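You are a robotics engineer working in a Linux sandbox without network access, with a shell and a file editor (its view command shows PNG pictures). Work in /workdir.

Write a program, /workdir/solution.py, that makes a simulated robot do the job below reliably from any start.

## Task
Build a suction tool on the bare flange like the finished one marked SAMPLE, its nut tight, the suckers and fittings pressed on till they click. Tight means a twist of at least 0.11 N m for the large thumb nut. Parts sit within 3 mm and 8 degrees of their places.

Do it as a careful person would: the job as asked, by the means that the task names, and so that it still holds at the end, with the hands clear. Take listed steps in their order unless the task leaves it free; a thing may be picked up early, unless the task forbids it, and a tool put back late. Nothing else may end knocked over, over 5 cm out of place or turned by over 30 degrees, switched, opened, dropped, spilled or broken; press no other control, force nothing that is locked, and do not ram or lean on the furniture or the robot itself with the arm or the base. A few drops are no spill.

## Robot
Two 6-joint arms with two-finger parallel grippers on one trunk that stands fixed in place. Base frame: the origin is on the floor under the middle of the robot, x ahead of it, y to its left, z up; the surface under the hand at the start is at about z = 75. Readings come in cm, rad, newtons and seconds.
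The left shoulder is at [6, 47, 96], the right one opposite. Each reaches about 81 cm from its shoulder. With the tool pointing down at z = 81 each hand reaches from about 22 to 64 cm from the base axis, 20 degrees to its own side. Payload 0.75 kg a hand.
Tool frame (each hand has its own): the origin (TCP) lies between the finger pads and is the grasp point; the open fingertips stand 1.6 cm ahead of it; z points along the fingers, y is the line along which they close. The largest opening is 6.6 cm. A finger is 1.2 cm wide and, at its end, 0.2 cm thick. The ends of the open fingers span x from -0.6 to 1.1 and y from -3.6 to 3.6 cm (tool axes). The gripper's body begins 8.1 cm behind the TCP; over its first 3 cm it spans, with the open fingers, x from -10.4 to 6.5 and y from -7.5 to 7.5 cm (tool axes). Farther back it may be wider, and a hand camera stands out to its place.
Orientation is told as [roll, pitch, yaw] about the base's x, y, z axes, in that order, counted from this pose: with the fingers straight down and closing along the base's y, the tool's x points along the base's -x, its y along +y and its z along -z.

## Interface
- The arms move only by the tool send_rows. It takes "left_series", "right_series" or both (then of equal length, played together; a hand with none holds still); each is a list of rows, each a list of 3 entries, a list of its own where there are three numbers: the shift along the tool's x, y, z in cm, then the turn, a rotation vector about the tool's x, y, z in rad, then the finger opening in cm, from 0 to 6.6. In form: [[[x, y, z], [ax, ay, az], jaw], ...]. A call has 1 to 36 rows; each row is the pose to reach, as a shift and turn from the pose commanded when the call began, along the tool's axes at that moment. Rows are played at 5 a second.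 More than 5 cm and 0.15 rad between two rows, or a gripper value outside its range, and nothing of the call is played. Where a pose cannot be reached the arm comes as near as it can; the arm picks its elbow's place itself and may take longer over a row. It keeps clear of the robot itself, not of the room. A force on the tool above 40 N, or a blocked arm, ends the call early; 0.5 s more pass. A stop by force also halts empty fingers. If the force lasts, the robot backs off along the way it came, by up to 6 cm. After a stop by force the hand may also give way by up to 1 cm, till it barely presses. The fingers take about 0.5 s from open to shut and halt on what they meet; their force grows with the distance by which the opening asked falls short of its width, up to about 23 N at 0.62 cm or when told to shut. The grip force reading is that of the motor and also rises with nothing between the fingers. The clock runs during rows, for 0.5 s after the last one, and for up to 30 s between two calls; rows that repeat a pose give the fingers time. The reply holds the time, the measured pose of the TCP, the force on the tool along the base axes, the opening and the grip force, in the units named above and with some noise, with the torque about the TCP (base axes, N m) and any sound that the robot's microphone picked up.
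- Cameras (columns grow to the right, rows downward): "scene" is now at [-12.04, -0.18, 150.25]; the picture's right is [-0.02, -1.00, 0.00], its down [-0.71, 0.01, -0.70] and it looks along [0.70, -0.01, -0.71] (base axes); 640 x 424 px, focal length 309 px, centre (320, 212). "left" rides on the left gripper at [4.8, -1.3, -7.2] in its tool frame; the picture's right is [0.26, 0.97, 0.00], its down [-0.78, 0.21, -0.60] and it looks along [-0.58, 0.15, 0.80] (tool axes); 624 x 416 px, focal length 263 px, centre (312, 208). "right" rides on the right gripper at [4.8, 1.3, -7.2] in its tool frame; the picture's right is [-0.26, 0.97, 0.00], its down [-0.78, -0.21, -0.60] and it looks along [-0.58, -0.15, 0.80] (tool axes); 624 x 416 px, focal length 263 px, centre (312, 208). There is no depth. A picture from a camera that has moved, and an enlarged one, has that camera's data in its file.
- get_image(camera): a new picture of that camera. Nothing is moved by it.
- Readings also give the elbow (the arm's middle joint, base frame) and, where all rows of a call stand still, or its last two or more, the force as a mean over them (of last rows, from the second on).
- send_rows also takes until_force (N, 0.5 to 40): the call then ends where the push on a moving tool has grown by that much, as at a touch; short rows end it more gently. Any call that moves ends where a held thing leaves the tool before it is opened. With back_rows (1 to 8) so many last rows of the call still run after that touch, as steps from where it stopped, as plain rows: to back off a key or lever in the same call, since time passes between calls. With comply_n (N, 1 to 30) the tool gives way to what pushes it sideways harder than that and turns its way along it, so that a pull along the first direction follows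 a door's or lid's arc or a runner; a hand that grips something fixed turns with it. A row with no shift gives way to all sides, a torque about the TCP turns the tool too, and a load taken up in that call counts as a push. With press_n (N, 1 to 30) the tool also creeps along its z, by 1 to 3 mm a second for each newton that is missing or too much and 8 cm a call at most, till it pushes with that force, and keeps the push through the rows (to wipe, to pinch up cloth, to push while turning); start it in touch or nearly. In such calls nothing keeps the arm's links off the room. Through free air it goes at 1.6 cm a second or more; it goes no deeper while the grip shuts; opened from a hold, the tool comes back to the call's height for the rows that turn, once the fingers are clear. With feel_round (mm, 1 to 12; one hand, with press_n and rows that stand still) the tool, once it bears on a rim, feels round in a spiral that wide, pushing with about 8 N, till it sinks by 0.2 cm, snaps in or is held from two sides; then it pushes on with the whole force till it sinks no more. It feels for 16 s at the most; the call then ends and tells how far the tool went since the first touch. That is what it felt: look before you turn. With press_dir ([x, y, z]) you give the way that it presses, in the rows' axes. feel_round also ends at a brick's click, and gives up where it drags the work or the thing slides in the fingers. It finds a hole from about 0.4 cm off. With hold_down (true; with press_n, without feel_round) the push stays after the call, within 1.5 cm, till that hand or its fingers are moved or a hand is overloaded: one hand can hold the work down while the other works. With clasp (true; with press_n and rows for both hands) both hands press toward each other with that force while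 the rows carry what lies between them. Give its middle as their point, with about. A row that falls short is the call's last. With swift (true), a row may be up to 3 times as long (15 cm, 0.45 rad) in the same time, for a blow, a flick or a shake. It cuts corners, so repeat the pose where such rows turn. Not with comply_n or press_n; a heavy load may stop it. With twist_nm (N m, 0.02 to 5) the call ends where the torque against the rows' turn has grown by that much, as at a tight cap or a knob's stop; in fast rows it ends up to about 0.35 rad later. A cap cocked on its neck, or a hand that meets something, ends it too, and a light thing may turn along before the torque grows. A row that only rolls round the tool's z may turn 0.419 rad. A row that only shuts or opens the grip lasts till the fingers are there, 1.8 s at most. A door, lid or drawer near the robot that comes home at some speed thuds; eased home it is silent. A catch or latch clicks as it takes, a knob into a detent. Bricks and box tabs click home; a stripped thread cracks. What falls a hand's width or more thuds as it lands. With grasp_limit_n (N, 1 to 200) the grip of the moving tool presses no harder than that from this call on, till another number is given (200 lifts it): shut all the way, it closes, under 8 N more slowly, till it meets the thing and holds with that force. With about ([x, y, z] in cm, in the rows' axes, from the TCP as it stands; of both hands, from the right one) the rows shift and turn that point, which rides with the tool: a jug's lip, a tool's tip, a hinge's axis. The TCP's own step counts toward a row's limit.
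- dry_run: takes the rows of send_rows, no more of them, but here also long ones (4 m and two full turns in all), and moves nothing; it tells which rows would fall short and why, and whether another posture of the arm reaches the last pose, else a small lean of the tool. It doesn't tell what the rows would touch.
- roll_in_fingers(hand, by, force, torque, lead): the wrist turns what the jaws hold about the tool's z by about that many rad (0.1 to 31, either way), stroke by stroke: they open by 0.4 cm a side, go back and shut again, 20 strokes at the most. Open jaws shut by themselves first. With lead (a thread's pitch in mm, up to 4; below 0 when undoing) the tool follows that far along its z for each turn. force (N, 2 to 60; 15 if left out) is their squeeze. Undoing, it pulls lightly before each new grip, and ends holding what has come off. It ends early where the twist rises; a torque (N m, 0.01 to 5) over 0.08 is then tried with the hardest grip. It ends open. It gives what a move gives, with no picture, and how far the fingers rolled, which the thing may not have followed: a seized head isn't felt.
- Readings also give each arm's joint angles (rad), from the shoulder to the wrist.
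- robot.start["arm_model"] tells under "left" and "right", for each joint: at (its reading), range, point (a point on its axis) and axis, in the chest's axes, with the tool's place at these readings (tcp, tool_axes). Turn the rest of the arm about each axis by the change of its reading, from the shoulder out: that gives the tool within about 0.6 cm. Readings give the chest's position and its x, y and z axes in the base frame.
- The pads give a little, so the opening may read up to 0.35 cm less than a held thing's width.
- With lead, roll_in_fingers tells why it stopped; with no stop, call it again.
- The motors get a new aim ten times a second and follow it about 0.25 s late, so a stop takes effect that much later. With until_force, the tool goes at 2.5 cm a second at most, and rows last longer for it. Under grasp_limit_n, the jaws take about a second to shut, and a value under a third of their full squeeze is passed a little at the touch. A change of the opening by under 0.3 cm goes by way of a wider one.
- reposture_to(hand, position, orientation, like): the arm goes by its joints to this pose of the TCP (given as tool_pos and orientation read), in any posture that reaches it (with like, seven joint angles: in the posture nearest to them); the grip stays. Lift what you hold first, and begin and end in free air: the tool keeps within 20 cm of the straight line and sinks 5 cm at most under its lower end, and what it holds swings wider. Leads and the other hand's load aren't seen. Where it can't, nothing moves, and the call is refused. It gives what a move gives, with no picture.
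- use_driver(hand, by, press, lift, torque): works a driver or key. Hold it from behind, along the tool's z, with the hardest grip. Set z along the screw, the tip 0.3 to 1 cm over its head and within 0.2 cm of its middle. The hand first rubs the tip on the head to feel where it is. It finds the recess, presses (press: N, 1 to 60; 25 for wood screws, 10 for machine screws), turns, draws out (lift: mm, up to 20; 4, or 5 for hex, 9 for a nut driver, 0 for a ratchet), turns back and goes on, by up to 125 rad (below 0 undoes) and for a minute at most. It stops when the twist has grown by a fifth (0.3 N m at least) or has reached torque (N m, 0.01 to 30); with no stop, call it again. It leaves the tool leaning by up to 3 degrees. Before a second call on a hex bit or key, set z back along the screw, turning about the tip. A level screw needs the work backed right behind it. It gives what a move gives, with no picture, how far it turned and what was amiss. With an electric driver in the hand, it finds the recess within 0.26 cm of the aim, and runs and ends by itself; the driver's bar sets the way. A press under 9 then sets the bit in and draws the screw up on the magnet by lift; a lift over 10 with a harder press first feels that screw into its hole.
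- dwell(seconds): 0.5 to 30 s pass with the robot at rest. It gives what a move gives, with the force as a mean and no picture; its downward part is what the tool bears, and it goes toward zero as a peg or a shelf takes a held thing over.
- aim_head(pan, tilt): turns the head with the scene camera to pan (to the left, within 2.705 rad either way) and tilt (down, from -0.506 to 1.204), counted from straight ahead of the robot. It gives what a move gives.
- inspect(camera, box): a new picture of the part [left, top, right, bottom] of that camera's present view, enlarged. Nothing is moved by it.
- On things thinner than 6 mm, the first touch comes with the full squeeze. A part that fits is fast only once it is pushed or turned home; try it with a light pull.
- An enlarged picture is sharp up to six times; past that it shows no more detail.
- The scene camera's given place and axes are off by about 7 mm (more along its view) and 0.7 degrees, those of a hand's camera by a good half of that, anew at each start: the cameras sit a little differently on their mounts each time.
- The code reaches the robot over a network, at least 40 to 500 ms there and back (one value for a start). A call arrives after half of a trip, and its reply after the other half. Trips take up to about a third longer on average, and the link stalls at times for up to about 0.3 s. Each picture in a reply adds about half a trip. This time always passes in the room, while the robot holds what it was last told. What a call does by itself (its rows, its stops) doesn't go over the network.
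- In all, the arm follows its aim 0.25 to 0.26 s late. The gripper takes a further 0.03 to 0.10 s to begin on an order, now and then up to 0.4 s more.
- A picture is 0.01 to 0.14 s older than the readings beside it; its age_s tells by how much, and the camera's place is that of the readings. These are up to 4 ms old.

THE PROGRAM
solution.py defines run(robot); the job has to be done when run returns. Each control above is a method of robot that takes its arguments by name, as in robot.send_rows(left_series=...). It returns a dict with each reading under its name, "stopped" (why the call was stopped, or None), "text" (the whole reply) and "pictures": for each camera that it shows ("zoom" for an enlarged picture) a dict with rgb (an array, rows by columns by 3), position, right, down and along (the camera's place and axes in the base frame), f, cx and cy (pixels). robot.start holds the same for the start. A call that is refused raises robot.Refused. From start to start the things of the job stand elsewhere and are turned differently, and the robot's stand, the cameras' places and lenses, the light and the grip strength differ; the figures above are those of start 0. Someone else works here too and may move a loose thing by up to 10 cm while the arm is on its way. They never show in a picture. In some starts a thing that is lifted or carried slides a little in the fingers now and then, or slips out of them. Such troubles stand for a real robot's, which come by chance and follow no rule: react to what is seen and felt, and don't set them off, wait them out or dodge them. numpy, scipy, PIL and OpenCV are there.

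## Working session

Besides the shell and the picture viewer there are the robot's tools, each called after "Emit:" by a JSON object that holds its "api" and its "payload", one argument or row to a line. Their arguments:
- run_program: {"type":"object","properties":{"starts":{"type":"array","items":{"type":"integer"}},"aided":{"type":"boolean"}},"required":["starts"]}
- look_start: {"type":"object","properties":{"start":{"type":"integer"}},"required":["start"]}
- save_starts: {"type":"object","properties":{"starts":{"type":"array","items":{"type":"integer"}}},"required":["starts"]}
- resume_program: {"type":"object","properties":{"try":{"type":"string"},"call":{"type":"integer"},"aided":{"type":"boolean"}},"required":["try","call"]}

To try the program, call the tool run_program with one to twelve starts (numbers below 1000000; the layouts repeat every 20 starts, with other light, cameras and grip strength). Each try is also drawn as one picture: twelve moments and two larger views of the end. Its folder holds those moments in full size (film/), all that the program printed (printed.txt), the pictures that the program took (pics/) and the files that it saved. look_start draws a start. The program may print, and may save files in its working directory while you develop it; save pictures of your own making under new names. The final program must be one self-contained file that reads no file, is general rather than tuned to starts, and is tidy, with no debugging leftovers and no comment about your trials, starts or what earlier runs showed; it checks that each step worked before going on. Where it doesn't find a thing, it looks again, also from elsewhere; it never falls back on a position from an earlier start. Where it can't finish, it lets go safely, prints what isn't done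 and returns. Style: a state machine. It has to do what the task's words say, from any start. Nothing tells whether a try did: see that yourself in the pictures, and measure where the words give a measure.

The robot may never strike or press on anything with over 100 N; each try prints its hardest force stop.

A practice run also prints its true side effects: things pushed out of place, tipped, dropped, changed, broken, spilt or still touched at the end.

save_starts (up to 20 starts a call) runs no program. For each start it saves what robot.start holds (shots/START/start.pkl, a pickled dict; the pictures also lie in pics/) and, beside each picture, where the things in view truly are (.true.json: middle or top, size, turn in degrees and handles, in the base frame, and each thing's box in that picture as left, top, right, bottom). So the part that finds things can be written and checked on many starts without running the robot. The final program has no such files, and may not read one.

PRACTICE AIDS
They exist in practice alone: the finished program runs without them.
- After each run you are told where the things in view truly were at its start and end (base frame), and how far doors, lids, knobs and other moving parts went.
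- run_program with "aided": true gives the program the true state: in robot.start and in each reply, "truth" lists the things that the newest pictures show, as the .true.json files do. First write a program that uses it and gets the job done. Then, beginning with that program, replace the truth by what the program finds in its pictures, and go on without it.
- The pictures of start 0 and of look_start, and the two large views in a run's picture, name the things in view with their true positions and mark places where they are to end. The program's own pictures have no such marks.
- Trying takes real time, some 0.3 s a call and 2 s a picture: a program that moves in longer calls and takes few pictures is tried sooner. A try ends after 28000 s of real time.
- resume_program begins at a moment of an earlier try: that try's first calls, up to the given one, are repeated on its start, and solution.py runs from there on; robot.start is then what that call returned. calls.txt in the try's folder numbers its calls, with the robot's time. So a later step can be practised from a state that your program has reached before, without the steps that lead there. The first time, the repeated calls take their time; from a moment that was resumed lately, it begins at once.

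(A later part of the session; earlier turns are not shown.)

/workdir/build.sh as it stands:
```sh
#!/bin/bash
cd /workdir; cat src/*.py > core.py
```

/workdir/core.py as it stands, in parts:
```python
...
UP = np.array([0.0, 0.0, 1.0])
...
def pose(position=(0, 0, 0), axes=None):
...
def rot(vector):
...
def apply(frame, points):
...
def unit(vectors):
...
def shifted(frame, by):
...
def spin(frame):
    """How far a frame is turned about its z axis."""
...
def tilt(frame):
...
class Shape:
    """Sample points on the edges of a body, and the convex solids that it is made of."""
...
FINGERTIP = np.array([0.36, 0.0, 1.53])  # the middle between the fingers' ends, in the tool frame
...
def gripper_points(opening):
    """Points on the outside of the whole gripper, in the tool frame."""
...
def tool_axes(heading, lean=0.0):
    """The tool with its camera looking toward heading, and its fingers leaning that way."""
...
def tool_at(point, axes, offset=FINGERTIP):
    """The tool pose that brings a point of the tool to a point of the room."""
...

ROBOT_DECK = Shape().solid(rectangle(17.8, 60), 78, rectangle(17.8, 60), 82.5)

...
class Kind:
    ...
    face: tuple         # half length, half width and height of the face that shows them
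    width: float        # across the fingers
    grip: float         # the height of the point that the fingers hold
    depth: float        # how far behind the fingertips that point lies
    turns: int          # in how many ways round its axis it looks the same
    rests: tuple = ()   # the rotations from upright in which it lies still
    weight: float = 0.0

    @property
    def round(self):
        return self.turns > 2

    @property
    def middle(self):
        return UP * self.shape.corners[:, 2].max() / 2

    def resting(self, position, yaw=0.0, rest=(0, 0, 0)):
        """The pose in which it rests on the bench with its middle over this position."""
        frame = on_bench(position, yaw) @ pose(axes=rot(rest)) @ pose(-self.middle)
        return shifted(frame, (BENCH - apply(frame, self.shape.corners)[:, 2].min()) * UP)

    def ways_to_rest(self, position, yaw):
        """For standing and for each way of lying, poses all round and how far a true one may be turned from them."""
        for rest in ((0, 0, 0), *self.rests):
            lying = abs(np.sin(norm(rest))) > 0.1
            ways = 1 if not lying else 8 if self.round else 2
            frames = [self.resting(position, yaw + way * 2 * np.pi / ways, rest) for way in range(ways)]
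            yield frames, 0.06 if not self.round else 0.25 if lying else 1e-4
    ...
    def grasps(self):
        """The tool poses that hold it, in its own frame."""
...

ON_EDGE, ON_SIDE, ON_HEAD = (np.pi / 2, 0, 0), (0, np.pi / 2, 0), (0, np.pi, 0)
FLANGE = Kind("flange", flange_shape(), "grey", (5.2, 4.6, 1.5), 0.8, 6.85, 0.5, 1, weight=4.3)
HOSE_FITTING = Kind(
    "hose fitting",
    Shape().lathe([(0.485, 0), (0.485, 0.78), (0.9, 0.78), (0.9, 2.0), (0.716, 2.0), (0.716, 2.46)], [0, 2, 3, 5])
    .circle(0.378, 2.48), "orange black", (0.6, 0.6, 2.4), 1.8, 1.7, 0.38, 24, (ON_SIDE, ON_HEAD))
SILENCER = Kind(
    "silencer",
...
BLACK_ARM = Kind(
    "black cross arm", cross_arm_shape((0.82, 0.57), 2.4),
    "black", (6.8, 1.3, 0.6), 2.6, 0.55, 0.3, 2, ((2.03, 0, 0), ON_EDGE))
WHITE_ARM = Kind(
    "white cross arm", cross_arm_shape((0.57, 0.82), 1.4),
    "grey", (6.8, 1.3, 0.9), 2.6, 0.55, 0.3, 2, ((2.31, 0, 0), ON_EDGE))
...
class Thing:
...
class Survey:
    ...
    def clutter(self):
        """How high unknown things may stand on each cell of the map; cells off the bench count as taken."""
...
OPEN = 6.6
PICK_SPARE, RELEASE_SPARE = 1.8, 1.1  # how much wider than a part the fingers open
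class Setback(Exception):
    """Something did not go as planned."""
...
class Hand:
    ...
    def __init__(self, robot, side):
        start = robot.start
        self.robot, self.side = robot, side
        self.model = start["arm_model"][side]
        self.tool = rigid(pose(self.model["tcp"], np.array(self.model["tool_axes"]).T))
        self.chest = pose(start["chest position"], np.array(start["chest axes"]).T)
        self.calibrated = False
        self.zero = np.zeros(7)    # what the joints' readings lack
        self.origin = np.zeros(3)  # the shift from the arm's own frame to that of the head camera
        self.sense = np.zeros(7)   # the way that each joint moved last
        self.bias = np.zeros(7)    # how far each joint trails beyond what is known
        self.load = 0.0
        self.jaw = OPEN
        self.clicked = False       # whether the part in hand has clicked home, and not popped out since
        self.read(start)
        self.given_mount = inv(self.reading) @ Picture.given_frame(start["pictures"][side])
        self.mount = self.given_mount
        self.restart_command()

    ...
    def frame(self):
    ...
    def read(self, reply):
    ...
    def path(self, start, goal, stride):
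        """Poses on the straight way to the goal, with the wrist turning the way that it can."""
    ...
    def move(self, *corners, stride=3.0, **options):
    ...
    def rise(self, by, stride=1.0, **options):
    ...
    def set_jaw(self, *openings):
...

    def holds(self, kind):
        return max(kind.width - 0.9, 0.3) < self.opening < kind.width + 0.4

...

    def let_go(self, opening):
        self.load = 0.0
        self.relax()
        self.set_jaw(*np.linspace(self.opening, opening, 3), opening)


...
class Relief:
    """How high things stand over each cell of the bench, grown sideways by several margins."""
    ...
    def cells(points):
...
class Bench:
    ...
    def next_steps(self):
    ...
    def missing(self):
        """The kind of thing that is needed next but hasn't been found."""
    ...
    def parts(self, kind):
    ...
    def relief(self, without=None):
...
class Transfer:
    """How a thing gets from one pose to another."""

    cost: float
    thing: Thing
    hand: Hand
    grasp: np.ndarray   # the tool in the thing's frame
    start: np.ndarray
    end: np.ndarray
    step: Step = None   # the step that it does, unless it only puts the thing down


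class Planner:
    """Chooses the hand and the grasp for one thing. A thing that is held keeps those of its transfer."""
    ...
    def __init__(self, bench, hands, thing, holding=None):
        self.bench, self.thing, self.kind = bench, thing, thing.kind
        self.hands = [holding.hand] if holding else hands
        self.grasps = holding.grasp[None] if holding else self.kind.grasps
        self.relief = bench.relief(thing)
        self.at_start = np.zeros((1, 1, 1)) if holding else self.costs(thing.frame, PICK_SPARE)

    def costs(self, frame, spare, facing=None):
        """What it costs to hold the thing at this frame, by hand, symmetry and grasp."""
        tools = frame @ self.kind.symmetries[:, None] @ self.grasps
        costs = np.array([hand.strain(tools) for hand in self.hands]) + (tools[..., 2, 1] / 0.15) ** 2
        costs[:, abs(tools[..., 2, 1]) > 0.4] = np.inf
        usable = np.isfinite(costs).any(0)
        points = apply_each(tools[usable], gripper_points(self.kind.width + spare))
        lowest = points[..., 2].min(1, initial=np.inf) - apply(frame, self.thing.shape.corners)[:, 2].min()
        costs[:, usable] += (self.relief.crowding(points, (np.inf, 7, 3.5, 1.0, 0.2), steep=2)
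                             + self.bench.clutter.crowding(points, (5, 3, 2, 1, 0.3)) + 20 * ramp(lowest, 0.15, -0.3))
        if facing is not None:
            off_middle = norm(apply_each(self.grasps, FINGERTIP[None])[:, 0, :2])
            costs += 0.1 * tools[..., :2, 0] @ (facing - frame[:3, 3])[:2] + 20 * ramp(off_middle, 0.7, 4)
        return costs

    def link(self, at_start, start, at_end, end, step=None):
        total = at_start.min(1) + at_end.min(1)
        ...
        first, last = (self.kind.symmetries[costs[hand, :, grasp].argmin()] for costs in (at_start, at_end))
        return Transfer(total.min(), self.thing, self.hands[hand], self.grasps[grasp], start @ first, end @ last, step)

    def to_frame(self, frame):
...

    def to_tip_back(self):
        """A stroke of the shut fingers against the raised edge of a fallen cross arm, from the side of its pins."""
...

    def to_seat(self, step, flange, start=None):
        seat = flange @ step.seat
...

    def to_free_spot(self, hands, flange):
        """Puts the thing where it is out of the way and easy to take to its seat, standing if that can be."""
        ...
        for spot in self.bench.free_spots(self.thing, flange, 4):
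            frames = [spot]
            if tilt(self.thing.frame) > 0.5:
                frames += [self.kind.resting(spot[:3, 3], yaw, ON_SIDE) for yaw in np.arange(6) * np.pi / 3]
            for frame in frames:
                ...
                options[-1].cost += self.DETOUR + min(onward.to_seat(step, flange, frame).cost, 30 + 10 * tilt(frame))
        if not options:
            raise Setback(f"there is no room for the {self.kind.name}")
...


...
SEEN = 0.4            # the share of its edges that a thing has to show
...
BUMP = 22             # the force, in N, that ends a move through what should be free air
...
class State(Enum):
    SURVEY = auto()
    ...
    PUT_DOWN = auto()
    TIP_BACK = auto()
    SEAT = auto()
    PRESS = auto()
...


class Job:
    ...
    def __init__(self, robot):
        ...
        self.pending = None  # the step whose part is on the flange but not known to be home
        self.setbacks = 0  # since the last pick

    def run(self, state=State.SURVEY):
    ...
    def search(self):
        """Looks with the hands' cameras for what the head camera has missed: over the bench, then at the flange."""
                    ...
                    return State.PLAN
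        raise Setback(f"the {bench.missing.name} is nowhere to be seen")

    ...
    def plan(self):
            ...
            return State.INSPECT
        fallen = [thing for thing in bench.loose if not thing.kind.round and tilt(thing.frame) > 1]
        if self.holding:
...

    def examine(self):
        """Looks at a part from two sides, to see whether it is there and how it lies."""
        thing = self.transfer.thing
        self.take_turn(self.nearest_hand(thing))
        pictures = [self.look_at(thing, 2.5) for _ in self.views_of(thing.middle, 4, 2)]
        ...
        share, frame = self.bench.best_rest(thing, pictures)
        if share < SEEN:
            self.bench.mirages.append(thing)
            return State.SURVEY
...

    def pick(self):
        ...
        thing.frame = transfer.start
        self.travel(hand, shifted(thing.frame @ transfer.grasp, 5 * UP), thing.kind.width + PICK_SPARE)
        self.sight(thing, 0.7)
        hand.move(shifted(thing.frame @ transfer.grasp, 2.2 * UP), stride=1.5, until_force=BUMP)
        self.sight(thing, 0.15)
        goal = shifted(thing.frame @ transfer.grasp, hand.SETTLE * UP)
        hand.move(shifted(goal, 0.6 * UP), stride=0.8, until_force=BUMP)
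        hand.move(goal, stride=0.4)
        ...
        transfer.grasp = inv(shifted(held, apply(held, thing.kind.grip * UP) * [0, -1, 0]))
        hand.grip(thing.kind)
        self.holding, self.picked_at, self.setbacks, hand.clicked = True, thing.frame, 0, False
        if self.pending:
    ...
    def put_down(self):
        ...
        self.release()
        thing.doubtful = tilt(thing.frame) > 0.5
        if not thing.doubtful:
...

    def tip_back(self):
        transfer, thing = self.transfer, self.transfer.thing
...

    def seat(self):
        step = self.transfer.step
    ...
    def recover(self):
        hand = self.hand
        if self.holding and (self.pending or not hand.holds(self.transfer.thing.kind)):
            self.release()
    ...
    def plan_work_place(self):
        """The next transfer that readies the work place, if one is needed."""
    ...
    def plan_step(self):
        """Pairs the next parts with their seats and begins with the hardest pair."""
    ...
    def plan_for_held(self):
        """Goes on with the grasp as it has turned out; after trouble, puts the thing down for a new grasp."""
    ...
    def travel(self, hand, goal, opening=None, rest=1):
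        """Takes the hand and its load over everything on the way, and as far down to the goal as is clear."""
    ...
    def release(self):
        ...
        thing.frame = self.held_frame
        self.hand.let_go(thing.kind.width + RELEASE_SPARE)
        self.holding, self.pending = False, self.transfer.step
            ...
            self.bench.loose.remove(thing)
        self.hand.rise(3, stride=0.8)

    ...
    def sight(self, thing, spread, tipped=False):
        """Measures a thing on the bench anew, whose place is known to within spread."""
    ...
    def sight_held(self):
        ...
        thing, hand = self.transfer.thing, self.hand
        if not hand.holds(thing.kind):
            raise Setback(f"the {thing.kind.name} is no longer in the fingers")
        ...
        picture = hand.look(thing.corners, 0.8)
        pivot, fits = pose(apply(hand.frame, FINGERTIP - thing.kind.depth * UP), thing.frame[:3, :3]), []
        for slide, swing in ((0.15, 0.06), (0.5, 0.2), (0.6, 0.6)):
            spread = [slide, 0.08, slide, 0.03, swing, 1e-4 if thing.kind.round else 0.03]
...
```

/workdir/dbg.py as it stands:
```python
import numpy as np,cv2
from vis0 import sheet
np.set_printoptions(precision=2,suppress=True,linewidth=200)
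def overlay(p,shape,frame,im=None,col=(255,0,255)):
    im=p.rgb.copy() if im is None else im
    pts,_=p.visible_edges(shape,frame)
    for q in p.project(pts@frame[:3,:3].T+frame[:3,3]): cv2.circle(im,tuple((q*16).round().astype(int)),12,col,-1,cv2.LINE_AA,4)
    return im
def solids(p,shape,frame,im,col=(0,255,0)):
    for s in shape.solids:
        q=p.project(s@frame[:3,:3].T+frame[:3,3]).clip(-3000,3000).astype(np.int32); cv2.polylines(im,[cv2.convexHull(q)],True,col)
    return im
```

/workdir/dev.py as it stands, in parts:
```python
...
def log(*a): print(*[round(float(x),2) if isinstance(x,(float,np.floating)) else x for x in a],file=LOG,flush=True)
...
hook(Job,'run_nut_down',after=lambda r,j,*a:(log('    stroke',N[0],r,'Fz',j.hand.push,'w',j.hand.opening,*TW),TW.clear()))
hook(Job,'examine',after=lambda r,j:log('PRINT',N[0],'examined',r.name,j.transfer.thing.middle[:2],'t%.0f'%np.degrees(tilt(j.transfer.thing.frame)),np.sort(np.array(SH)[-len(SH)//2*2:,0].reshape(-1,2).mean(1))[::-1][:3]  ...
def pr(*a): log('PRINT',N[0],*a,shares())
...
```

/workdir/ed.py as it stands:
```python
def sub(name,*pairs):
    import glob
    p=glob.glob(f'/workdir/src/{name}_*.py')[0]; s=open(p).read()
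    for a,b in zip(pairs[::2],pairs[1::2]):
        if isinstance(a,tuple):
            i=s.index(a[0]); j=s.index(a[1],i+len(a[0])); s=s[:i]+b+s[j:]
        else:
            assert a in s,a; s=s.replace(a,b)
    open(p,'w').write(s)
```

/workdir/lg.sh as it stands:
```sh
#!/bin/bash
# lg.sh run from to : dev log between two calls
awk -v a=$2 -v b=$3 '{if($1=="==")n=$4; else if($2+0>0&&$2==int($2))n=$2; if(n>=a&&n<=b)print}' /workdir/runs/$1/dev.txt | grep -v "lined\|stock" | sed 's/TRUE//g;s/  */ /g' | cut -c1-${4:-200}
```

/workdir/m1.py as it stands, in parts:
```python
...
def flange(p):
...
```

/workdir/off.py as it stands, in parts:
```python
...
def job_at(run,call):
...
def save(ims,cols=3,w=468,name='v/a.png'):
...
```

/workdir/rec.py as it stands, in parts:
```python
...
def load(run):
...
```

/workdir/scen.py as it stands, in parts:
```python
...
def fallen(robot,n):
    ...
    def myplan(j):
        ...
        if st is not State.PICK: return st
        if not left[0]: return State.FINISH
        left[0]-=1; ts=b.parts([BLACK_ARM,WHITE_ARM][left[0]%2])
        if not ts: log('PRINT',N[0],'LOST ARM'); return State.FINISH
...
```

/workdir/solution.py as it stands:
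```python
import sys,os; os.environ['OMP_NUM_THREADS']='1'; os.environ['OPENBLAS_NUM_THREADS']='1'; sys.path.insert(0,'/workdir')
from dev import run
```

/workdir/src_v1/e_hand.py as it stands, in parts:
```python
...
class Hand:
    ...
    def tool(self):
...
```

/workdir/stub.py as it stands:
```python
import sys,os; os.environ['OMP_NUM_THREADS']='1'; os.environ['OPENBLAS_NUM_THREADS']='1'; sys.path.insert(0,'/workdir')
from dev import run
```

```bash
cd /workdir && cp -r src src_v3 && ls runs | sed 's/_.*//' | uniq -c | tr '\n' ' '; grep -h "examined" runs/02[0-6]*/dev.txt | python3 -c "
import sys,re,numpy as np
rows=[]
for l in sys.stdin:
    m=re.search(r'examined (\w+) \[\s*(\S+)\s+(\S+?)\s*\] t(\d+) \[(\S+).*TRUE (\w+) \[(\S+), (\S+)\] z(\S+) tilt(\S+)',l)
    if m:
        d=np.hypot(float(m[2])-float(m[7]),float(m[3])-float(m[8])); rows.append((m[6],d<2.8,float(m[5])))
for k in sorted({r[0] for r in rows}):
    for real in (True,False):
        v=sorted(r[2] for r in rows if r[0]==k and r[1]==real)
        if v: print(k,real,len(v),v[:8] if real else v[-8:])
"; cat off.py resume.py; df -h /workdir | tail -1
```

```text
      1 002       1 003       2 004       2 005       4 006       2 007       2 008       1 009       1 010      10 011       3 012       1 013       1 014       1 015       1 016       3 017       6 018      10 019      10 020       1 021       1 022      10 023       1 024       1 025       6 026 bla True 15 [0.64, 0.66, 0.68, 0.7, 0.7, 0.7, 0.7, 0.71]
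bla False 1 [0.1]
hos True 13 [0.61, 0.64, 0.64, 0.64, 0.65, 0.65, 0.65, 0.65]
hos False 2 [0.2, 0.36]
red True 8 [0.42, 0.77, 0.79, 0.81, 0.82, 0.82, 0.86, 0.87]
red False 2 [0.02, 0.05]
sil True 7 [0.54, 0.55, 0.57, 0.58, 0.65, 0.81, 0.85]
suc True 18 [0.73, 0.77, 0.83, 0.83, 0.84, 0.84, 0.85, 0.85]
suc False 2 [0.03, 0.03]
thu True 1 [0.68]
whi True 31 [0.67, 0.67, 0.67, 0.67, 0.68, 0.68, 0.68, 0.68]
whi False 7 [0.47, 0.47, 0.48, 0.48, 0.49, 0.49, 0.52]
"""offline helpers: rebuild hand pictures of a recorded run"""
import os,sys,glob
os.makedirs('/tmp/off',exist_ok=True); _d=os.getcwd(); os.chdir('/tmp/off'); sys.path.insert(0,'/workdir')
from dev import *
import dev
os.chdir(_d)
import dbg
def job_at(run,call):
    cks=sorted(glob.glob(f'/workdir/runs/{run}/ck/*.pkl'),key=lambda x:(int(os.path.basename(x).split('_')[0]),os.path.getmtime(x)))
    return load_job([c for c in cks if int(os.path.basename(c).split('_')[0])<call][-1])
def hand_pic(j,L,i):
    n,k,r=L[i]; h=[h for h in j.hands if h.side==k['camera']][0]
    h.read([r for n,k,r in L[:i] if 'clock' in r][-1]); shot=list(r['pictures'].values())[0]
    h.reading=shifted(Picture.given_frame(shot),h.origin)@inv(h.given_mount)
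    return h,Picture(shot,h.frame@h.mount,[(finger_shape(round(h.opening,2)),h.frame)])
def save(ims,cols=3,w=468,name='v/a.png'):
    ims=[cv2.resize(i,(w,w*ims[0].shape[0]//ims[0].shape[1]),interpolation=cv2.INTER_AREA) for i in ims]
    while len(ims)%cols: ims.append(0*ims[0])
    cv2.imwrite(name,np.vstack([np.hstack(ims[i:i+cols]) for i in range(0,len(ims),cols)])[...,::-1])
from dev import *
import dev,glob
def go(robot,now):
    run,call=open('/workdir/resume.txt').read().split()[:2]
    ck=sorted(glob.glob(f'/workdir/runs/{run}/ck/{call}_*.pkl'),key=os.path.getmtime)[0]; ck=os.path.basename(ck)[:-4]
    j=resumed(robot,now,run,ck)
    j.run(State[ck.split('_',1)[1].upper()])
/dev/vda        252G  6.1G   76G   8% /
```

```bash
cd /workdir && cat > /tmp/e1.py <<'EOF'
from ed import sub
sub('b', ('''ON_EDGE, ON_SIDE, ON_HEAD =''','''FLANGE = Kind('''),
'''ON_EDGE, ON_SIDE, ON_HEAD = (np.pi / 2, 0, 0), (0, np.pi / 2, 0), (0, np.pi, 0)
TIPPING = (0.85, 0, 0)  # a cross arm that is let go like this settles flat
ARM_THICKNESS = 1.0
EDGE_GRASPS = np.array([  # for a cross arm that has fallen over
    pose(axes=rot(ON_EDGE).T) @ tool_at([along, -ARM_THICKNESS / 2, 0.8], tool_axes(heading, lean), FINGERTIP - 0.4 * UP)
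    for heading in (0, np.pi) for lean in np.pi / 18 * np.arange(-3, 4) for along in (1.6, -1.6, 3.4, -3.4)])
''',
'''    @property
    def corners(self):
        return apply(self.frame, self.shape.corners)
''','''    @property
    def corners(self):
        return apply(self.frame, self.shape.corners)

    @property
    def upright(self):
        return tilt(self.frame) < 0.5
''',
'''ROBOT_DECK = Shape()''','''def drawn_back(tool, by):
    """The tool raised by so much, in the plane between its fingers."""
    return shifted(tool, by * unit(UP - tool[2, 1] * tool[:3, 1]))


ROBOT_DECK = Shape()''')
sub('e', ('    def holds(self, kind):','    def let_go('),
'''    @property
    def holds(self):
        return max(self.width - 0.9, 0.3) < self.opening < self.width + 0.4

    def grip(self, kind, width=None):
        self.width = width or kind.width
        self.set_jaw(*(self.width + np.array([0.8, 0.4, 0.0, -0.4])), 0, 0)
        if not self.holds:
            raise Setback(f"the fingers have missed the {kind.name}")
        self.load = kind.weight

''','''        self.load = 0.0
        self.jaw = OPEN
''','''        self.load = 0.0
        self.width = 0.0           # of what the fingers took last
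        self.jaw = OPEN
''')
sub('f','''    grasp: np.ndarray   # the tool in the thing's frame
''','''    grasp: np.ndarray   # the tool in the thing's frame
    width: float        # of the thing in this grasp
''',
('''        self.hands = [holding.hand] if holding else hands''','''        self.relief = bench.relief(thing)'''),
'''        if holding:
            self.hands, self.grasps, self.width = [holding.hand], holding.grasp[None], holding.width
        elif thing.upright or self.kind.round:
            self.hands, self.grasps, self.width = hands, self.kind.grasps, self.kind.width
        else:
            self.hands, self.grasps, self.width = hands, EDGE_GRASPS, ARM_THICKNESS
        self.by_edge = self.width != self.kind.width
''',
''' + (tools[..., 2, 1] / 0.15) ** 2
        costs[:, abs(tools[..., 2, 1]) > 0.4] = np.inf
''','''
        if not self.by_edge:
            costs += np.where(abs(tools[..., 2, 1]) > 0.4, np.inf, (tools[..., 2, 1] / 0.15) ** 2)
''','gripper_points(self.kind.width + spare)','gripper_points(self.width + spare)',
'''self.grasps[grasp], start @ first, end @ last, step)''','''self.grasps[grasp], self.width,
                        start @ first, end @ last, step)''',
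('    def to_tip_back(self):','    def to_seat('),'',
('''            frames = [spot]
''','''        if not options:'''),
'''            if self.by_edge:
                turned = spot @ self.kind.symmetries
                ways = [(self.kind.resting(apply(flat, [0, 0.9, 0]), spin(flat), TIPPING), flat) for flat in turned]
            else:
                lying = [self.kind.resting(spot[:3, 3], yaw, ON_SIDE) for yaw in np.arange(6) * np.pi / 3]
                ways = [(frame, frame) for frame in [spot] + lying * (not self.thing.upright)]
            for released, settled in ways:
                options.append(self.to_frame(released))
                options[-1].cost += self.DETOUR + min(onward.to_seat(step, flange, settled).cost, 30 + 10 * tilt(settled))
''')
sub('g','    TIP_BACK = auto()\n','',
('    def tip_back(self):','    def seat(self):'),'',
('''        fallen = [thing for thing in bench.loose if not''','''    def examine(self):'''),
'''        self.suspect = next((thing for thing in bench.parts(bench.next_steps[0].kind) if thing.doubtful), None)
        if self.suspect and not self.holding:
            return State.EXAMINE
        transfer = self.plan_for_held() if self.holding else self.plan_work_place() or self.plan_step()
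        if transfer.thing.doubtful:
            self.suspect = transfer.thing
            return State.EXAMINE
        if not np.isfinite(transfer.cost):
            raise Setback(f"no hand can move the {transfer.thing.kind.name}")
        self.transfer = transfer
        if not self.holding:
            return State.PICK
        return State.SEAT if transfer.step else State.PUT_DOWN

''','''how it lies."""
        thing = self.transfer.thing
''','''how it lies."""
        thing = self.suspect
''','        if share < SEEN:\n            self.bench.mirages','        if share < SEEN + 0.15 * (not thing.kind.round):\n            self.bench.mirages',
'''        self.setbacks = 0  # since the last pick
''','''        self.suspect = None  # the part that is to be examined
        self.setbacks = 0    # since the last pick
''',
'''        raise Setback(f"the {bench.missing.name} is nowhere''','''        bench.mirages = []
        raise Setback(f"the {bench.missing.name} is nowhere''',
'''        self.travel(hand, shifted(thing.frame @ transfer.grasp, 5 * UP), thing.kind.width + PICK_SPARE)
        self.sight(thing, 0.7)
        hand.move(shifted(thing.frame @ transfer.grasp, 2.2 * UP), stride=1.5, until_force=BUMP)
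''','''        self.travel(hand, shifted(drawn_back(thing.frame @ transfer.grasp, 2.2), 2.8 * UP), transfer.width + PICK_SPARE)
        self.sight(thing, 0.7)
        hand.move(drawn_back(thing.frame @ transfer.grasp, 2.2), stride=1.5, until_force=BUMP)
''','hand.move(shifted(goal, 0.6 * UP), stride=0.8','hand.move(drawn_back(goal, 0.6), stride=0.8',
'''        hand.grip(thing.kind)
        self.holding,''','''        hand.grip(thing.kind, transfer.width)
        self.holding,''',
'thing.doubtful = tilt(thing.frame) > 0.5','thing.doubtful = not thing.upright',
'not hand.holds(self.transfer.thing.kind)','not hand.holds','not hand.holds(thing.kind)','not hand.holds',
'self.hand.let_go(thing.kind.width + RELEASE_SPARE)','self.hand.let_go(self.transfer.width + RELEASE_SPARE)',
'self.hand.rise(3, stride=0.8)','self.hand.move(drawn_back(self.hand.frame, 3), stride=0.8)',
'''        pivot, fits = pose(apply(hand.frame, FINGERTIP - thing.kind.depth * UP), thing.frame[:3, :3]), []
''','''        axes = (thing.frame if thing.kind.round else hand.frame)[:3, :3]
        pivot, fits = pose(apply(hand.frame, FINGERTIP - thing.kind.depth * UP), axes), []
''')
EOF
PYTHONPATH=/workdir python3 /tmp/e1.py && ./build.sh && cat > t26.py <<'EOF'
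from off import *
j=job_at('023_start30' if os.path.exists('/workdir/runs/023_start30') else os.path.basename(sorted(glob.glob('/workdir/runs/023*'))[0]),60)
b=j.bench; b.loose=[]; b.clutter=Relief(); b.sample=None; fl=b.flange; b.flange=None
for k in (BLACK_ARM,WHITE_ARM):
  for rest in k.rests:
    print(k.name,rest)
    for x in (24,28,34,42,50,56):
        row=[]
        for y in (0,10,20,30,40):
            c=[Planner(b,j.hands,Thing(k,k.shape,k.resting([x,y,75],a,rest))).at_start.min() for a in np.arange(12)*np.pi/6]
            row.append(int(np.isfinite(c).sum()))
        print(x,row)
k=WHITE_ARM; b.flange=fl
t0=time.time(); t=Planner(b,j.hands,Thing(k,k.shape,k.resting([40,25,75],1,ON_EDGE))).to_free_spot(j.hands,fl.frame); print(t.cost,t.end,time.time()-t0)
EOF
python3 t26.py
```

```text
black cross arm (2.03, 0, 0)
24 [9, 9, 9, 9, 9]
28 [11, 11, 11, 10, 11]
34 [12, 12, 12, 12, 12]
42 [12, 12, 12, 12, 12]
50 [11, 12, 12, 12, 12]
56 [11, 10, 11, 11, 12]
black cross arm (1.5707963267948966, 0, 0)
24 [12, 12, 12, 12, 12]
28 [12, 12, 12, 12, 12]
34 [12, 12, 12, 12, 12]
42 [12, 12, 12, 12, 12]
50 [12, 12, 12, 12, 12]
56 [12, 9, 12, 12, 12]
white cross arm (2.31, 0, 0)
24 [7, 8, 8, 8, 9]
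28 [7, 8, 9, 10, 10]
34 [9, 11, 10, 11, 11]
42 [12, 12, 11, 11, 11]
50 [11, 10, 9, 10, 11]
56 [9, 10, 8, 10, 10]
white cross arm (1.5707963267948966, 0, 0)
24 [12, 12, 12, 12, 12]
28 [12, 12, 12, 12, 12]
34 [12, 12, 12, 12, 12]
42 [12, 12, 12, 12, 12]
50 [12, 12, 12, 12, 12]
56 [12, 9, 12, 12, 12]
38.71491950432561 [[ 0.92  0.25 -0.29 35.33]
 [-0.38  0.61 -0.69 -3.79]
 [ 0.    0.75  0.66 75.97]
 [ 0.    0.    0.    1.  ]] 0.6100664138793945
```

```bash
cd /workdir && cat > /tmp/e2.py <<'EOF'
from ed import sub
sub('f',('''            if self.by_edge:
                turned''','''        if not options:'''),
'''            frames = [spot]
            if self.by_edge:
                frames = [self.kind.resting(apply(flat, [0, 0.9, 0]), spin(flat), TIPPING)
                          for flat in spot @ self.kind.symmetries]
            elif not self.thing.upright:
                frames += [self.kind.resting(spot[:3, 3], yaw, ON_SIDE) for yaw in np.arange(6) * np.pi / 3]
            for frame in frames:
                options.append(self.to_frame(frame))
                options[-1].cost += self.DETOUR + min(onward.to_seat(step, flange, frame).cost, 30 + 10 * tilt(frame))
''','''        if not self.by_edge:
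            costs +=''','''        if self.by_edge:
            costs += 12 * abs(self.grasps[:, 1, 1])
        else:
            costs +=''')
sub('b',('''    pose(axes=rot(ON_EDGE).T) @ tool_at''','FLANGE = Kind('),
'''    pose(axes=rot(ON_EDGE).T)
    @ tool_at([along, -ARM_THICKNESS / 2, 0.8], rot([-cant, 0, 0]) @ tool_axes(heading, lean), FINGERTIP - 0.4 * UP)
    for heading in (0, np.pi) for lean in np.pi / 18 * np.arange(-3, 4) for cant in (0, 0.35)
    for along in (1.6, -1.6, 3.4, -3.4)])
''')
sub('g','''            spread = [slide, 0.08, slide, 0.03, swing, 1e-4 if thing.kind.round else 0.03]
''','''            cant = 0.03 if hand.width == thing.kind.width else swing
            spread = [slide, 0.08, slide, cant, swing, 1e-4 if thing.kind.round else 0.03]
''')
EOF
PYTHONPATH=/workdir python3 /tmp/e2.py && ./build.sh && python3 t26.py | sed -n '1,7p;15,21p;29,40p'; python3 - <<'EOF'
import sys; sys.path.insert(0,'/workdir')
from core import *
f=WHITE_ARM.resting([0,.9,75],0,TIPPING); print(apply(f,[[0,-1.3,0],[0,1.3,0]]))
f=BLACK_ARM.resting([0,.9,75],0,TIPPING); print(apply(f,[[0,-1.3,0],[0,1.3,0]]))
EOF
```

```text
black cross arm (2.03, 0, 0)
24 [12, 12, 12, 12, 12]
28 [12, 12, 12, 12, 12]
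34 [12, 12, 12, 12, 12]
42 [12, 12, 12, 12, 12]
50 [12, 12, 12, 12, 12]
56 [12, 11, 12, 12, 12]
white cross arm (2.31, 0, 0)
24 [9, 9, 9, 9, 9]
28 [11, 11, 11, 10, 11]
34 [12, 12, 12, 12, 12]
42 [12, 12, 12, 12, 12]
50 [12, 12, 12, 12, 12]
56 [11, 10, 11, 12, 12]
47.21491950432561 [[ 0.92  0.25 -0.29 35.33]
 [-0.38  0.61 -0.69 -3.79]
 [ 0.    0.75  0.66 75.97]
 [ 0.    0.    0.    1.  ]] 0.73150634765625
[[ 0.          0.86843036 74.99340017]
 [ 0.          2.58438654 76.94672922]]
[[ 0.          1.24407056 74.99340017]
 [ 0.          2.96002674 76.94672922]]
```

```bash
cd /workdir && python3 -c "
from ed import sub
sub('f','apply(flat, [0, 0.9, 0])','apply(flat, [0, -1.4, 0])')" && ./build.sh && cp stub.py solution.py
```

```text
(no output)
```

Emit:
{"api": "run_program", "payload": {
  "starts": [920001,920006,920012],
  "aided": true
}}

```text
start 920001: the program ran to its end; ended at 229 s after 109 calls; force stops 0; side effects: none; picture: runs/027_start920001/film.png
truly, at the start (base frame, cm): bare tool flange middle [38.6, -0.3, 78.9], turned 17.0 degrees; red collar middle [37.0, 12.3, 76.2], turned -177.0 degrees; black cross arm middle [44.1, 14.6, 76.6], turned 101.0 degrees; white cross arm middle [23.9, 1.8, 76.1], turned -110.0 degrees; large thumb nut middle [29.4, -21.3, 75.7], turned 166.0 degrees; black hose fitting middle [38.3, -28.0, 76.2], turned -63.0 degrees; brass silencer middle [26.2, -27.1, 76.3], turned -22.0 degrees; blue sucker middle [33.5, 18.5, 76.1], turned 143.0 degrees; blue sucker middle [32.0, 11.1, 76.1], turned -174.0 degrees; blue sucker middle [24.8, -13.6, 76.1], turned -31.0 degrees; blue sucker middle [32.5, -16.4, 76.1], turned 20.0 degrees; small wooden holder middle [39.5, -17.0, 75.5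], turned -90.0 degrees; short test block middle [50.0, -25.0, 78.7], turned -93.0 degrees; middle test block middle [58.0, -23.5, 79.5], turned -88.0 degrees; power switch middle [59.2, -33.2, 79.8], turned to 20.0 degrees (shut 0.0, open 20.0); down button middle [58.7, -37.7, 79.8], slid to -0.0 (shut 0.0, open 0.3)
truly, at the end (base frame, cm): bare tool flange middle [38.6, -0.3, 78.9], turned 17.0 degrees; red collar middle [37.0, 12.3, 76.2], turned -177.0 degrees; black cross arm middle [38.0, 20.8, 76.3], turned 151.0 degrees; white cross arm middle [59.6, -6.8, 76.3], turned -164.0 degrees; large thumb nut middle [29.4, -21.3, 75.7], turned 166.0 degrees; black hose fitting middle [38.3, -28.0, 76.2], turned -63.0 degrees; brass silencer middle [26.2, -27.1, 76.3], turned -22.0 degrees; blue sucker middle [33.5, 18.5, 76.1], turned 143.0 degrees; blue sucker middle [32.0, 11.1, 76.1], turned -174.0 degrees; blue sucker middle [24.8, -13.6, 76.1], turned -31.0 degrees; blue sucker middle [32.5, -16.4, 76.1], turned 20.0 degrees; usb stick middle [46.4, -56.7, 75.4], turned -20.0 degrees; short test block middle [50.0, -25.0, 78.7], turned -93.0 degrees; speed dial middle [59.2, -45.3, 80.4], turned to 70.0 degrees (shut 0.0, open 70.0); down button middle [58.7, -37.7, 79.8], slid to -0.0 (shut 0.0, open 0.3); probe button middle [59.1, -41.0, 79.8], slid to -0.0 (shut 0.0, open 0.3)
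truly, parts that move: power switch turns from 0 (shut) to 20 (open) degrees: 20 at the start, 20 to 20 on the way, 20 at the end; down button slides from 0 (shut) to 3 (open) mm: -0 at the start, -0 to -0 on the way, -0 at the end; speed dial turns from 0 (shut) to 70 (open) degrees: 70 at the start, 70 to 70 on the way, 70 at the end; probe button slides from 0 (shut) to 3 (open) mm: -0 at the start, -0 to -0 on the way, -0 at the end; parts scale tare button slides from 0 (shut) to 2 (open) mm: -0 at the start, -0 to -0 on the way, -0 at the end

start 920006: the program ran to its end; ended at 236 s after 132 calls; force stops 0; side effects: none; picture: runs/027_start920006/film.png
truly, at the start (base frame, cm): bare tool flange middle [28.6, 2.7, 78.9], turned 7.0 degrees; red collar middle [44.9, 17.5, 76.2], turned -3.0 degrees; black cross arm middle [34.8, 25.9, 76.6], turned 91.0 degrees; white cross arm middle [33.3, -18.2, 76.1], turned 107.0 degrees; large thumb nut middle [37.1, -6.2, 75.7], turned 130.0 degrees; black hose fitting middle [31.6, -6.7, 76.2], turned -137.0 degrees; brass silencer middle [43.1, -22.4, 76.3], turned -169.0 degrees; blue sucker middle [42.2, 26.2, 76.1], turned 33.0 degrees; blue sucker middle [25.6, 17.1, 76.1], turned 77.0 degrees; blue sucker middle [45.7, 2.9, 76.1], turned -61.0 degrees; blue sucker middle [40.6, 5.8, 76.1], turned 105.0 degrees; small wooden holder middle [44.5, -12.0, 75.5], turned -90.0 degrees; short test block middle [55.0, -20.0, 78.7], turned -93.0 degrees
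truly, at the end (base frame, cm): bare tool flange middle [28.6, 2.7, 78.9], turned 7.0 degrees; red collar middle [44.9, 17.5, 76.2], turned -3.0 degrees; black cross arm middle [32.0, 15.2, 75.9], turned -61.0 degrees; white cross arm middle [30.2, -11.4, 75.9], turned 27.0 degrees; large thumb nut middle [37.1, -6.2, 75.7], turned 130.0 degrees; black hose fitting middle [31.6, -6.7, 76.2], turned -137.0 degrees; brass silencer middle [43.1, -22.4, 76.3], turned -169.0 degrees; blue sucker middle [42.2, 26.2, 76.1], turned 33.0 degrees; blue sucker middle [25.6, 17.1, 76.1], turned 77.0 degrees; blue sucker middle [45.7, 2.9, 76.1], turned -61.0 degrees; blue sucker middle [40.6, 5.8, 76.1], turned 105.0 degrees; usb stick middle [51.4, -51.7, 75.4], turned -20.0 degrees; speed dial middle [64.2, -40.3, 80.4], turned to 70.0 degrees (shut 0.0, open 70.0); probe button middle [64.1, -36.0, 79.8], slid to -0.0 (shut 0.0, open 0.3); short test block middle [55.0, -20.0, 78.7], turned -93.0 degrees; down button middle [63.7, -32.7, 79.8], slid to -0.0 (shut 0.0, open 0.3)
truly, parts that move: speed dial turns from 0 (shut) to 70 (open) degrees: 70 at the start, 70 to 70 on the way, 70 at the end; probe button slides from 0 (shut) to 3 (open) mm: -0 at the start, -0 to -0 on the way, -0 at the end; down button slides from 0 (shut) to 3 (open) mm: -0 at the start, -0 to -0 on the way, -0 at the end; power switch turns from 0 (shut) to 20 (open) degrees: 20 at the start, 20 to 20 on the way, 20 at the end; cycle button slides from 0 (shut) to 3 (open) mm: -0 at the start, -0 to -0 on the way, -0 at the end; parts scale tare button slides from 0 (shut) to 2 (open) mm: -0 at the start, -0 to -0 on the way, -0 at the end

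start 920012: the program ran to its end; ended at 233 s after 147 calls; force stops 0; side effects: none; picture: runs/027_start920012/film.png
truly, at the start (base frame, cm): bare tool flange middle [44.2, 2.7, 78.9], turned -8.0 degrees; red collar middle [27.1, 11.2, 76.2], turned 173.0 degrees; black cross arm middle [48.6, 19.3, 76.6], turned 85.0 degrees; white cross arm middle [32.3, -26.1, 76.1], turned 98.0 degrees; large thumb nut middle [27.9, -1.8, 75.7], turned -49.0 degrees; black hose fitting middle [34.0, -4.7, 76.2], turned -118.0 degrees; brass silencer middle [38.6, -11.0, 76.3], turned 174.0 degrees; blue sucker middle [36.4, 20.7, 76.1], turned 28.0 degrees; blue sucker middle [26.7, 6.1, 76.1], turned -99.0 degrees; blue sucker middle [37.4, -16.0, 76.1], turned -85.0 degrees; blue sucker middle [30.5, -14.6, 76.1], turned 14.0 degrees; small wooden holder middle [44.5, -17.0, 75.5], turned -90.0 degrees; short test block middle [55.0, -25.0, 78.7], turned -93.0 degrees; middle test block middle [63.0, -23.5, 79.5], turned -88.0 degrees
truly, at the end (base frame, cm): bare tool flange middle [44.2, 2.7, 78.9], turned -8.0 degrees; red collar middle [27.1, 11.2, 76.2], turned 173.0 degrees; black cross arm middle [41.1, 21.8, 75.9], turned 1.0 degrees; white cross arm middle [45.3, -16.7, 77.2], turned -125.0 degrees; large thumb nut middle [27.9, -1.8, 75.7], turned -49.0 degrees; black hose fitting middle [34.0, -4.7, 76.2], turned -118.0 degrees; brass silencer middle [36.9, -9.6, 75.8], turned -124.0 degrees; blue sucker middle [37.2, 20.3, 76.1], turned 3.0 degrees; blue sucker middle [26.7, 6.1, 76.1], turned -99.0 degrees; blue sucker middle [37.3, -15.8, 76.1], turned -90.0 degrees; blue sucker middle [30.5, -14.6, 76.1], turned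 14.0 degrees; usb stick middle [51.4, -56.7, 75.4], turned -20.0 degrees; short test block middle [55.0, -25.0, 78.7], turned -93.0 degrees; small wooden holder middle [44.5, -17.0, 75.5], turned -90.0 degrees; down button middle [63.7, -37.7, 79.8], slid to -0.0 (shut 0.0, open 0.3); speed dial middle [64.2, -45.3, 80.4], turned to 70.0 degrees (shut 0.0, open 70.0)
truly, parts that move: speed dial turns from 0 (shut) to 70 (open) degrees: 70 at the start, 70 to 70 on the way, 70 at the end; down button slides from 0 (shut) to 3 (open) mm: -0 at the start, -0 to -0 on the way, -0 at the end; parts scale tare button slides from 0 (shut) to 2 (open) mm: -0 at the start, -0 to -0 on the way, -0 at the end; power switch turns from 0 (shut) to 20 (open) degrees: 20 at the start, 20 to 20 on the way, 20 at the end
```

```bash
cd /workdir && sed -i 's/j.transfer.thing.middle\[:2\]/j.suspect.middle[:2]/; s/tilt(j.transfer.thing.frame)),np.sort/tilt(j.suspect.frame)),np.sort/; s/tr(j.transfer.thing.kind.name,j.transfer.thing.middle)/tr(j.suspect.kind.name,j.suspect.middle)/' dev.py; for s in 920001 920006 920012; do python3 sm.py 027_start$s | head -22; done
```

```text
027_start920001 
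   !! 39 {'stopped': "stopped in row 9 (left hand): the force on the tool changed by as much as was asked; the commanded po
   39 PLAN: stopped in row 9 (left hand): the force on the tool changed by as much as was asked; the comman
   !! 64 {'heard': 'thud'}
   70 DROP TRUE whi [59.6, -6.8] z75.0 tilt90 yaw-164.0
   !! 95 {'heard': 'thud'}
   100 DROP TRUE bla [38.0, 20.8] z75.0 tilt90 yaw151.0
   109 no room
   109 no room
   109 Not done: hose fitting in AIR IN, silencer in VENT, red collar on the post, black cross arm on the p
    END call 109 t 226.0 real 180
027_start920006 
   38 PLAN: the black cross arm is not where it was seen 0.19/176 0.30/183
   69 DROP TRUE whi [30.2, -11.4] z74.2 tilt132 yaw27.0
   96 DROP TRUE bla [32.1, 12.5] z75.0 tilt0 yaw-60.0
   105 no room
   123 DROP TRUE bla [32.0, 15.2] z74.1 tilt114 yaw-61.0
   132 Not done: hose fitting in AIR IN, silencer in VENT, red collar on the post, black cross arm on the p
    END call 132 t 233.9 real 216
027_start920012 
   54 DROP TRUE bla [39.6, 25.1] z75.0 tilt0 yaw-58.0
   !! 80 {'heard': 'thud'}
   82 DROP TRUE whi [32.4, -22.0] z75.0 tilt0 yaw-145.0
   110 DROP TRUE bla [41.1, 21.8] z74.1 tilt114 yaw1.0
   138 DROP TRUE whi [45.3, -16.7] z76.1 tilt0 yaw-125.0
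   147 no room
   147 Not done: hose fitting in AIR IN, silencer in VENT, red collar on the post, black cross arm on the p
    END call 147 t 232.7 real 208
```

```bash
cd /workdir && python3 - <<'EOF'
s=open('scen.py').read()
s=s.replace("""        if not left[0]: return State.FINISH
""","""        f=[t for t in b.loose if not t.kind.round and not t.upright]
        if f and f[0].doubtful: j.suspect=f[0]; return State.EXAMINE
        if f:
            j.transfer=Planner(b,j.hands,f[0]).to_free_spot(j.hands,b.flange.frame)
            if not np.isfinite(j.transfer.cost): log('PRINT',N[0],'INFEASIBLE'); return State.FINISH
            return st
        if not left[0]: return State.FINISH
""")
open('scen.py','w').write(s)
EOF
./lg.sh 027_start920001 30 45; ./lg.sh 027_start920006 30 50; cat tr.py; python3 - <<'EOF'
import sys; sys.path.insert(0,'/workdir')
import rec
L=rec.load('/workdir/runs/027_start920001')
for i in range(34,42):
    n,k,r=L[i]; print(i,n,{a:(len(b) if isinstance(b,list) else b) for a,b in k.items()},r.get('left_force'),r.get('left_tool_pos'),r.get('left_joint angles'),r.get('stopped'))
EOF
```

```text
== PICK call 35 t 71.0 real 55 left black cross arm cost 5.5 lean 0 head -39 [43.48 14.26 74.99] -> [40.18 16.77 74.99] 
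 sight 38 black 0.71/415 [43.81 14.18 74.94] [ 0.02 -0.03 -78.69] bla [44.1, 14.6] z75.0 tilt0 yaw101.0
 !! 39 {'stopped': "stopped in row 9 (left hand): the force on the tool changed by as much as was asked; the commanded pose now lies on the row's line, as far along as the tool got"}
PRINT 39 PLAN: stopped in row 9 (left hand): the force on the tool changed by as much as was asked; the commanded pose now lies on the row's line, as far along as the tool got 
== RECOVER call 39 t 87.6 real 62 
== SURVEY call 40 t 89.7 real 64 
== PICK call 35 t 70.2 real 60 left black cross arm cost 0.0 lean 0 head -47 [34.7 27.71 74.99] -> [34.42 22.2 74.99] 
PRINT 38 PLAN: the black cross arm is not where it was seen 0.19/176 0.30/183
== RECOVER call 38 t 80.4 real 65 
== SURVEY call 39 t 82.9 real 66 
== PICK call 48 t 88.3 real 81 right white cross arm cost 0.1 lean 0 head 58 [ 33.28 -15.32 74.99] -> [ 35.62 -18.34 74.99] 
 sight 50 white 0.83/226 [ 33.69 -16.01 75.02] [ -0. -0.01 108.08] whi [33.3, -18.2] z75.0 tilt0 yaw107.0
import rec,sys,numpy as np
d,a,b,side=sys.argv[1:5]; L=rec.load('runs/'+d)
for i in range(int(a),int(b)+1):
    n,k,r=L[i]
    print(i,n[:4],len(k.get(side+'_series',[])),*[r.get(side+'_'+x,'') for x in('tool_pos','force','gripper_width')],r.get('heard',''),[(t['centre'],t['tilt'],t['yaw']) for t in r.get('truth',[]) if any(w in t['name'] for w in sys.argv[5:])])
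34 send_rows {'right_series': 13} [1.4, -0.9, -0.6] [30.09, 42.43, 104.07] [0.188, -0.384, 0.0, 2.021, 0.0, 1.491, 0.204] None
35 inspect {'camera': 'right', 'box': 4} None None None None
36 send_rows {'right_series': 19} [1.1, -1.0, 0.4] [30.09, 42.44, 104.08] [0.188, -0.384, 0.0, 2.021, 0.0, 1.491, 0.202] None
37 send_rows {'left_series': 16} [-6.2, 5.5, -0.7] [42.86, 18.12, 91.14] [0.665, 0.44, 0.0, 1.45, -0.002, 1.241, -0.679] None
38 inspect {'camera': 'left', 'box': 4} None None None None
39 send_rows {'left_series': 10, 'until_force': 22} [-1.0, -0.4, 2.0] [43.12, 17.5, 81.55] [0.672, 0.592, 0.0, 1.545, -0.002, 0.984, -0.695] stopped in row 9 (left hand): the force on the tool changed by as much as was asked; the commanded pose now lies on the row's line, as far along as the tool got
40 send_rows {'left_series': 6} [0.1, -1.0, -3.9] [43.13, 17.46, 83.61] [0.672, 0.555, 0.0, 1.529, -0.002, 1.033, -0.695] None
41 send_rows {'left_series': 17} [4.3, -1.3, 0.5] [30.43, 42.54, 103.97] [0.183, -0.37, 0.0, 2.014, -0.003, 1.487, 0.194] None
```

```bash
cd /workdir && cat > t27.py <<'EOF'
from off import *
run='027_start920001'; j=job_at(run,37); L=rec.load('/workdir/runs/'+run)
b=j.bench; print(b.sample[:3,3]); h=j.hands[0]; h.read(L[39][2]); print(h.frame[:3,3]); print(L[39][2]['text'][:900]); print([np.round(r[0],2) for r in L[39][1]['left_series']])
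H=b.clutter.layers[...,0].clip(0); R=b.relief().layers[...,0].clip(0)
im=np.uint8(np.dstack([H*19,R*19,0*H]).clip(0,255))
for p in Relief.cells(apply(h.frame,gripper_points(4.4))): im[p[1],p[0]]=255
sc=L[0][2]['pictures']['scene']['rgb']
save([sc,cv2.resize(im,(640,424))],2,640)
EOF
python3 t27.py
```

```text
Traceback (most recent call last):
  File "/workdir/t27.py", line 3, in <module>
    b=j.bench; print(b.sample[:3,3]); h=j.hands[0]; h.read(L[39][2]); print(h.frame[:3,3]); print(L[39][2]['text'][:900]); print([np.round(r[0],2) for r in L[39][1]['left_series']])
                     ~~~~~~~~^^^^^^
TypeError: 'NoneType' object is not subscriptable
```

View /workdir/v/a.png

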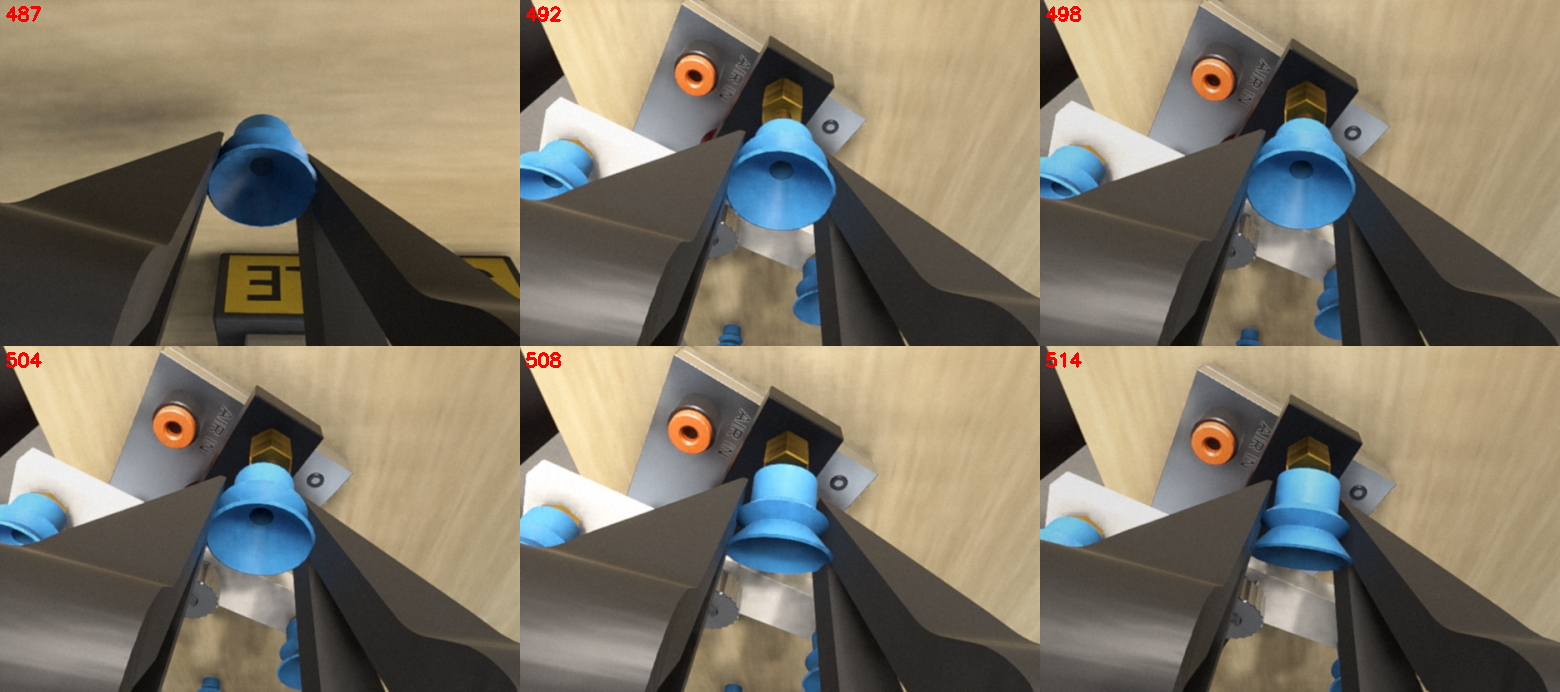

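```bash
cd /workdir && sed -i 's/print(b.sample\[:3,3\]); //' t27.py && python3 t27.py; grep -c "stock False" runs/02[0-7]*/dev.txt | grep -v ":0"
```

```text
[42.85 17.21 81.49]
clock: 87.6
left_tool_pos: [43.12, 17.5, 81.55]
left_orientation: [0.016, -0.016, -1.366]
left_force: [-1.0, -0.4, 2.0]
left_wrist_torque: [0.05, -0.46, 0.12]
left_gripper_width: 4.35
left_grasp_force: 0.0
left_joint angles: [0.672, 0.592, 0.0, 1.545, -0.002, 0.984, -0.695]
left_elbow: [22.99, 33.5, 117.61]
right_tool_pos: [30.36, -41.9, 104.1]
right_orientation: [-0.011, 0.021, 0.023]
right_force: [0.9, 0.2, 0.4]
right_wrist_torque: [0.07, 0.09, 0.0]
right_gripper_width: 6.59
right_grasp_force: 0.1
right_joint angles: [0.211, -0.347, 0.0, 1.99, -0.007, 1.522, 0.188]
right_elbow: [1.49, -47.99, 126.21]
left joints allow a turn about the tool's z of: [2.269, -3.665]
chest position: [-0.01, 0.0, 95.99]
chest axes: [[1.0, 0.0, 0.0002], [0.0, 1.0, 0.0], [-0.0002, 0.0, 1.0]]
head pan, tilt: [-0.002, 0.949]
stopped in row 9 (left hand): the force on the tool changed by as much as was asked; th
[array([ 0.28, -0.23,  1.9 ]), array([ 0.31, -0.19,  3.25]), array([ 0.34, -0.15,  4.6 ]), array([ 0.37, -0.11,  5.95]), array([ 0.4 , -0.07,  7.3 ]), array([ 0.43, -0.03,  8.65]), array([0.46, 0.01, 9.99]), array([ 0.49,  0.05, 11.34]), array([ 0.52,  0.1 , 12.69]), array([ 0.52,  0.1 , 12.69])]
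runs/020_start910005/dev.txt:1
runs/026_start920001/dev.txt:27
runs/027_start920001/dev.txt:3
```

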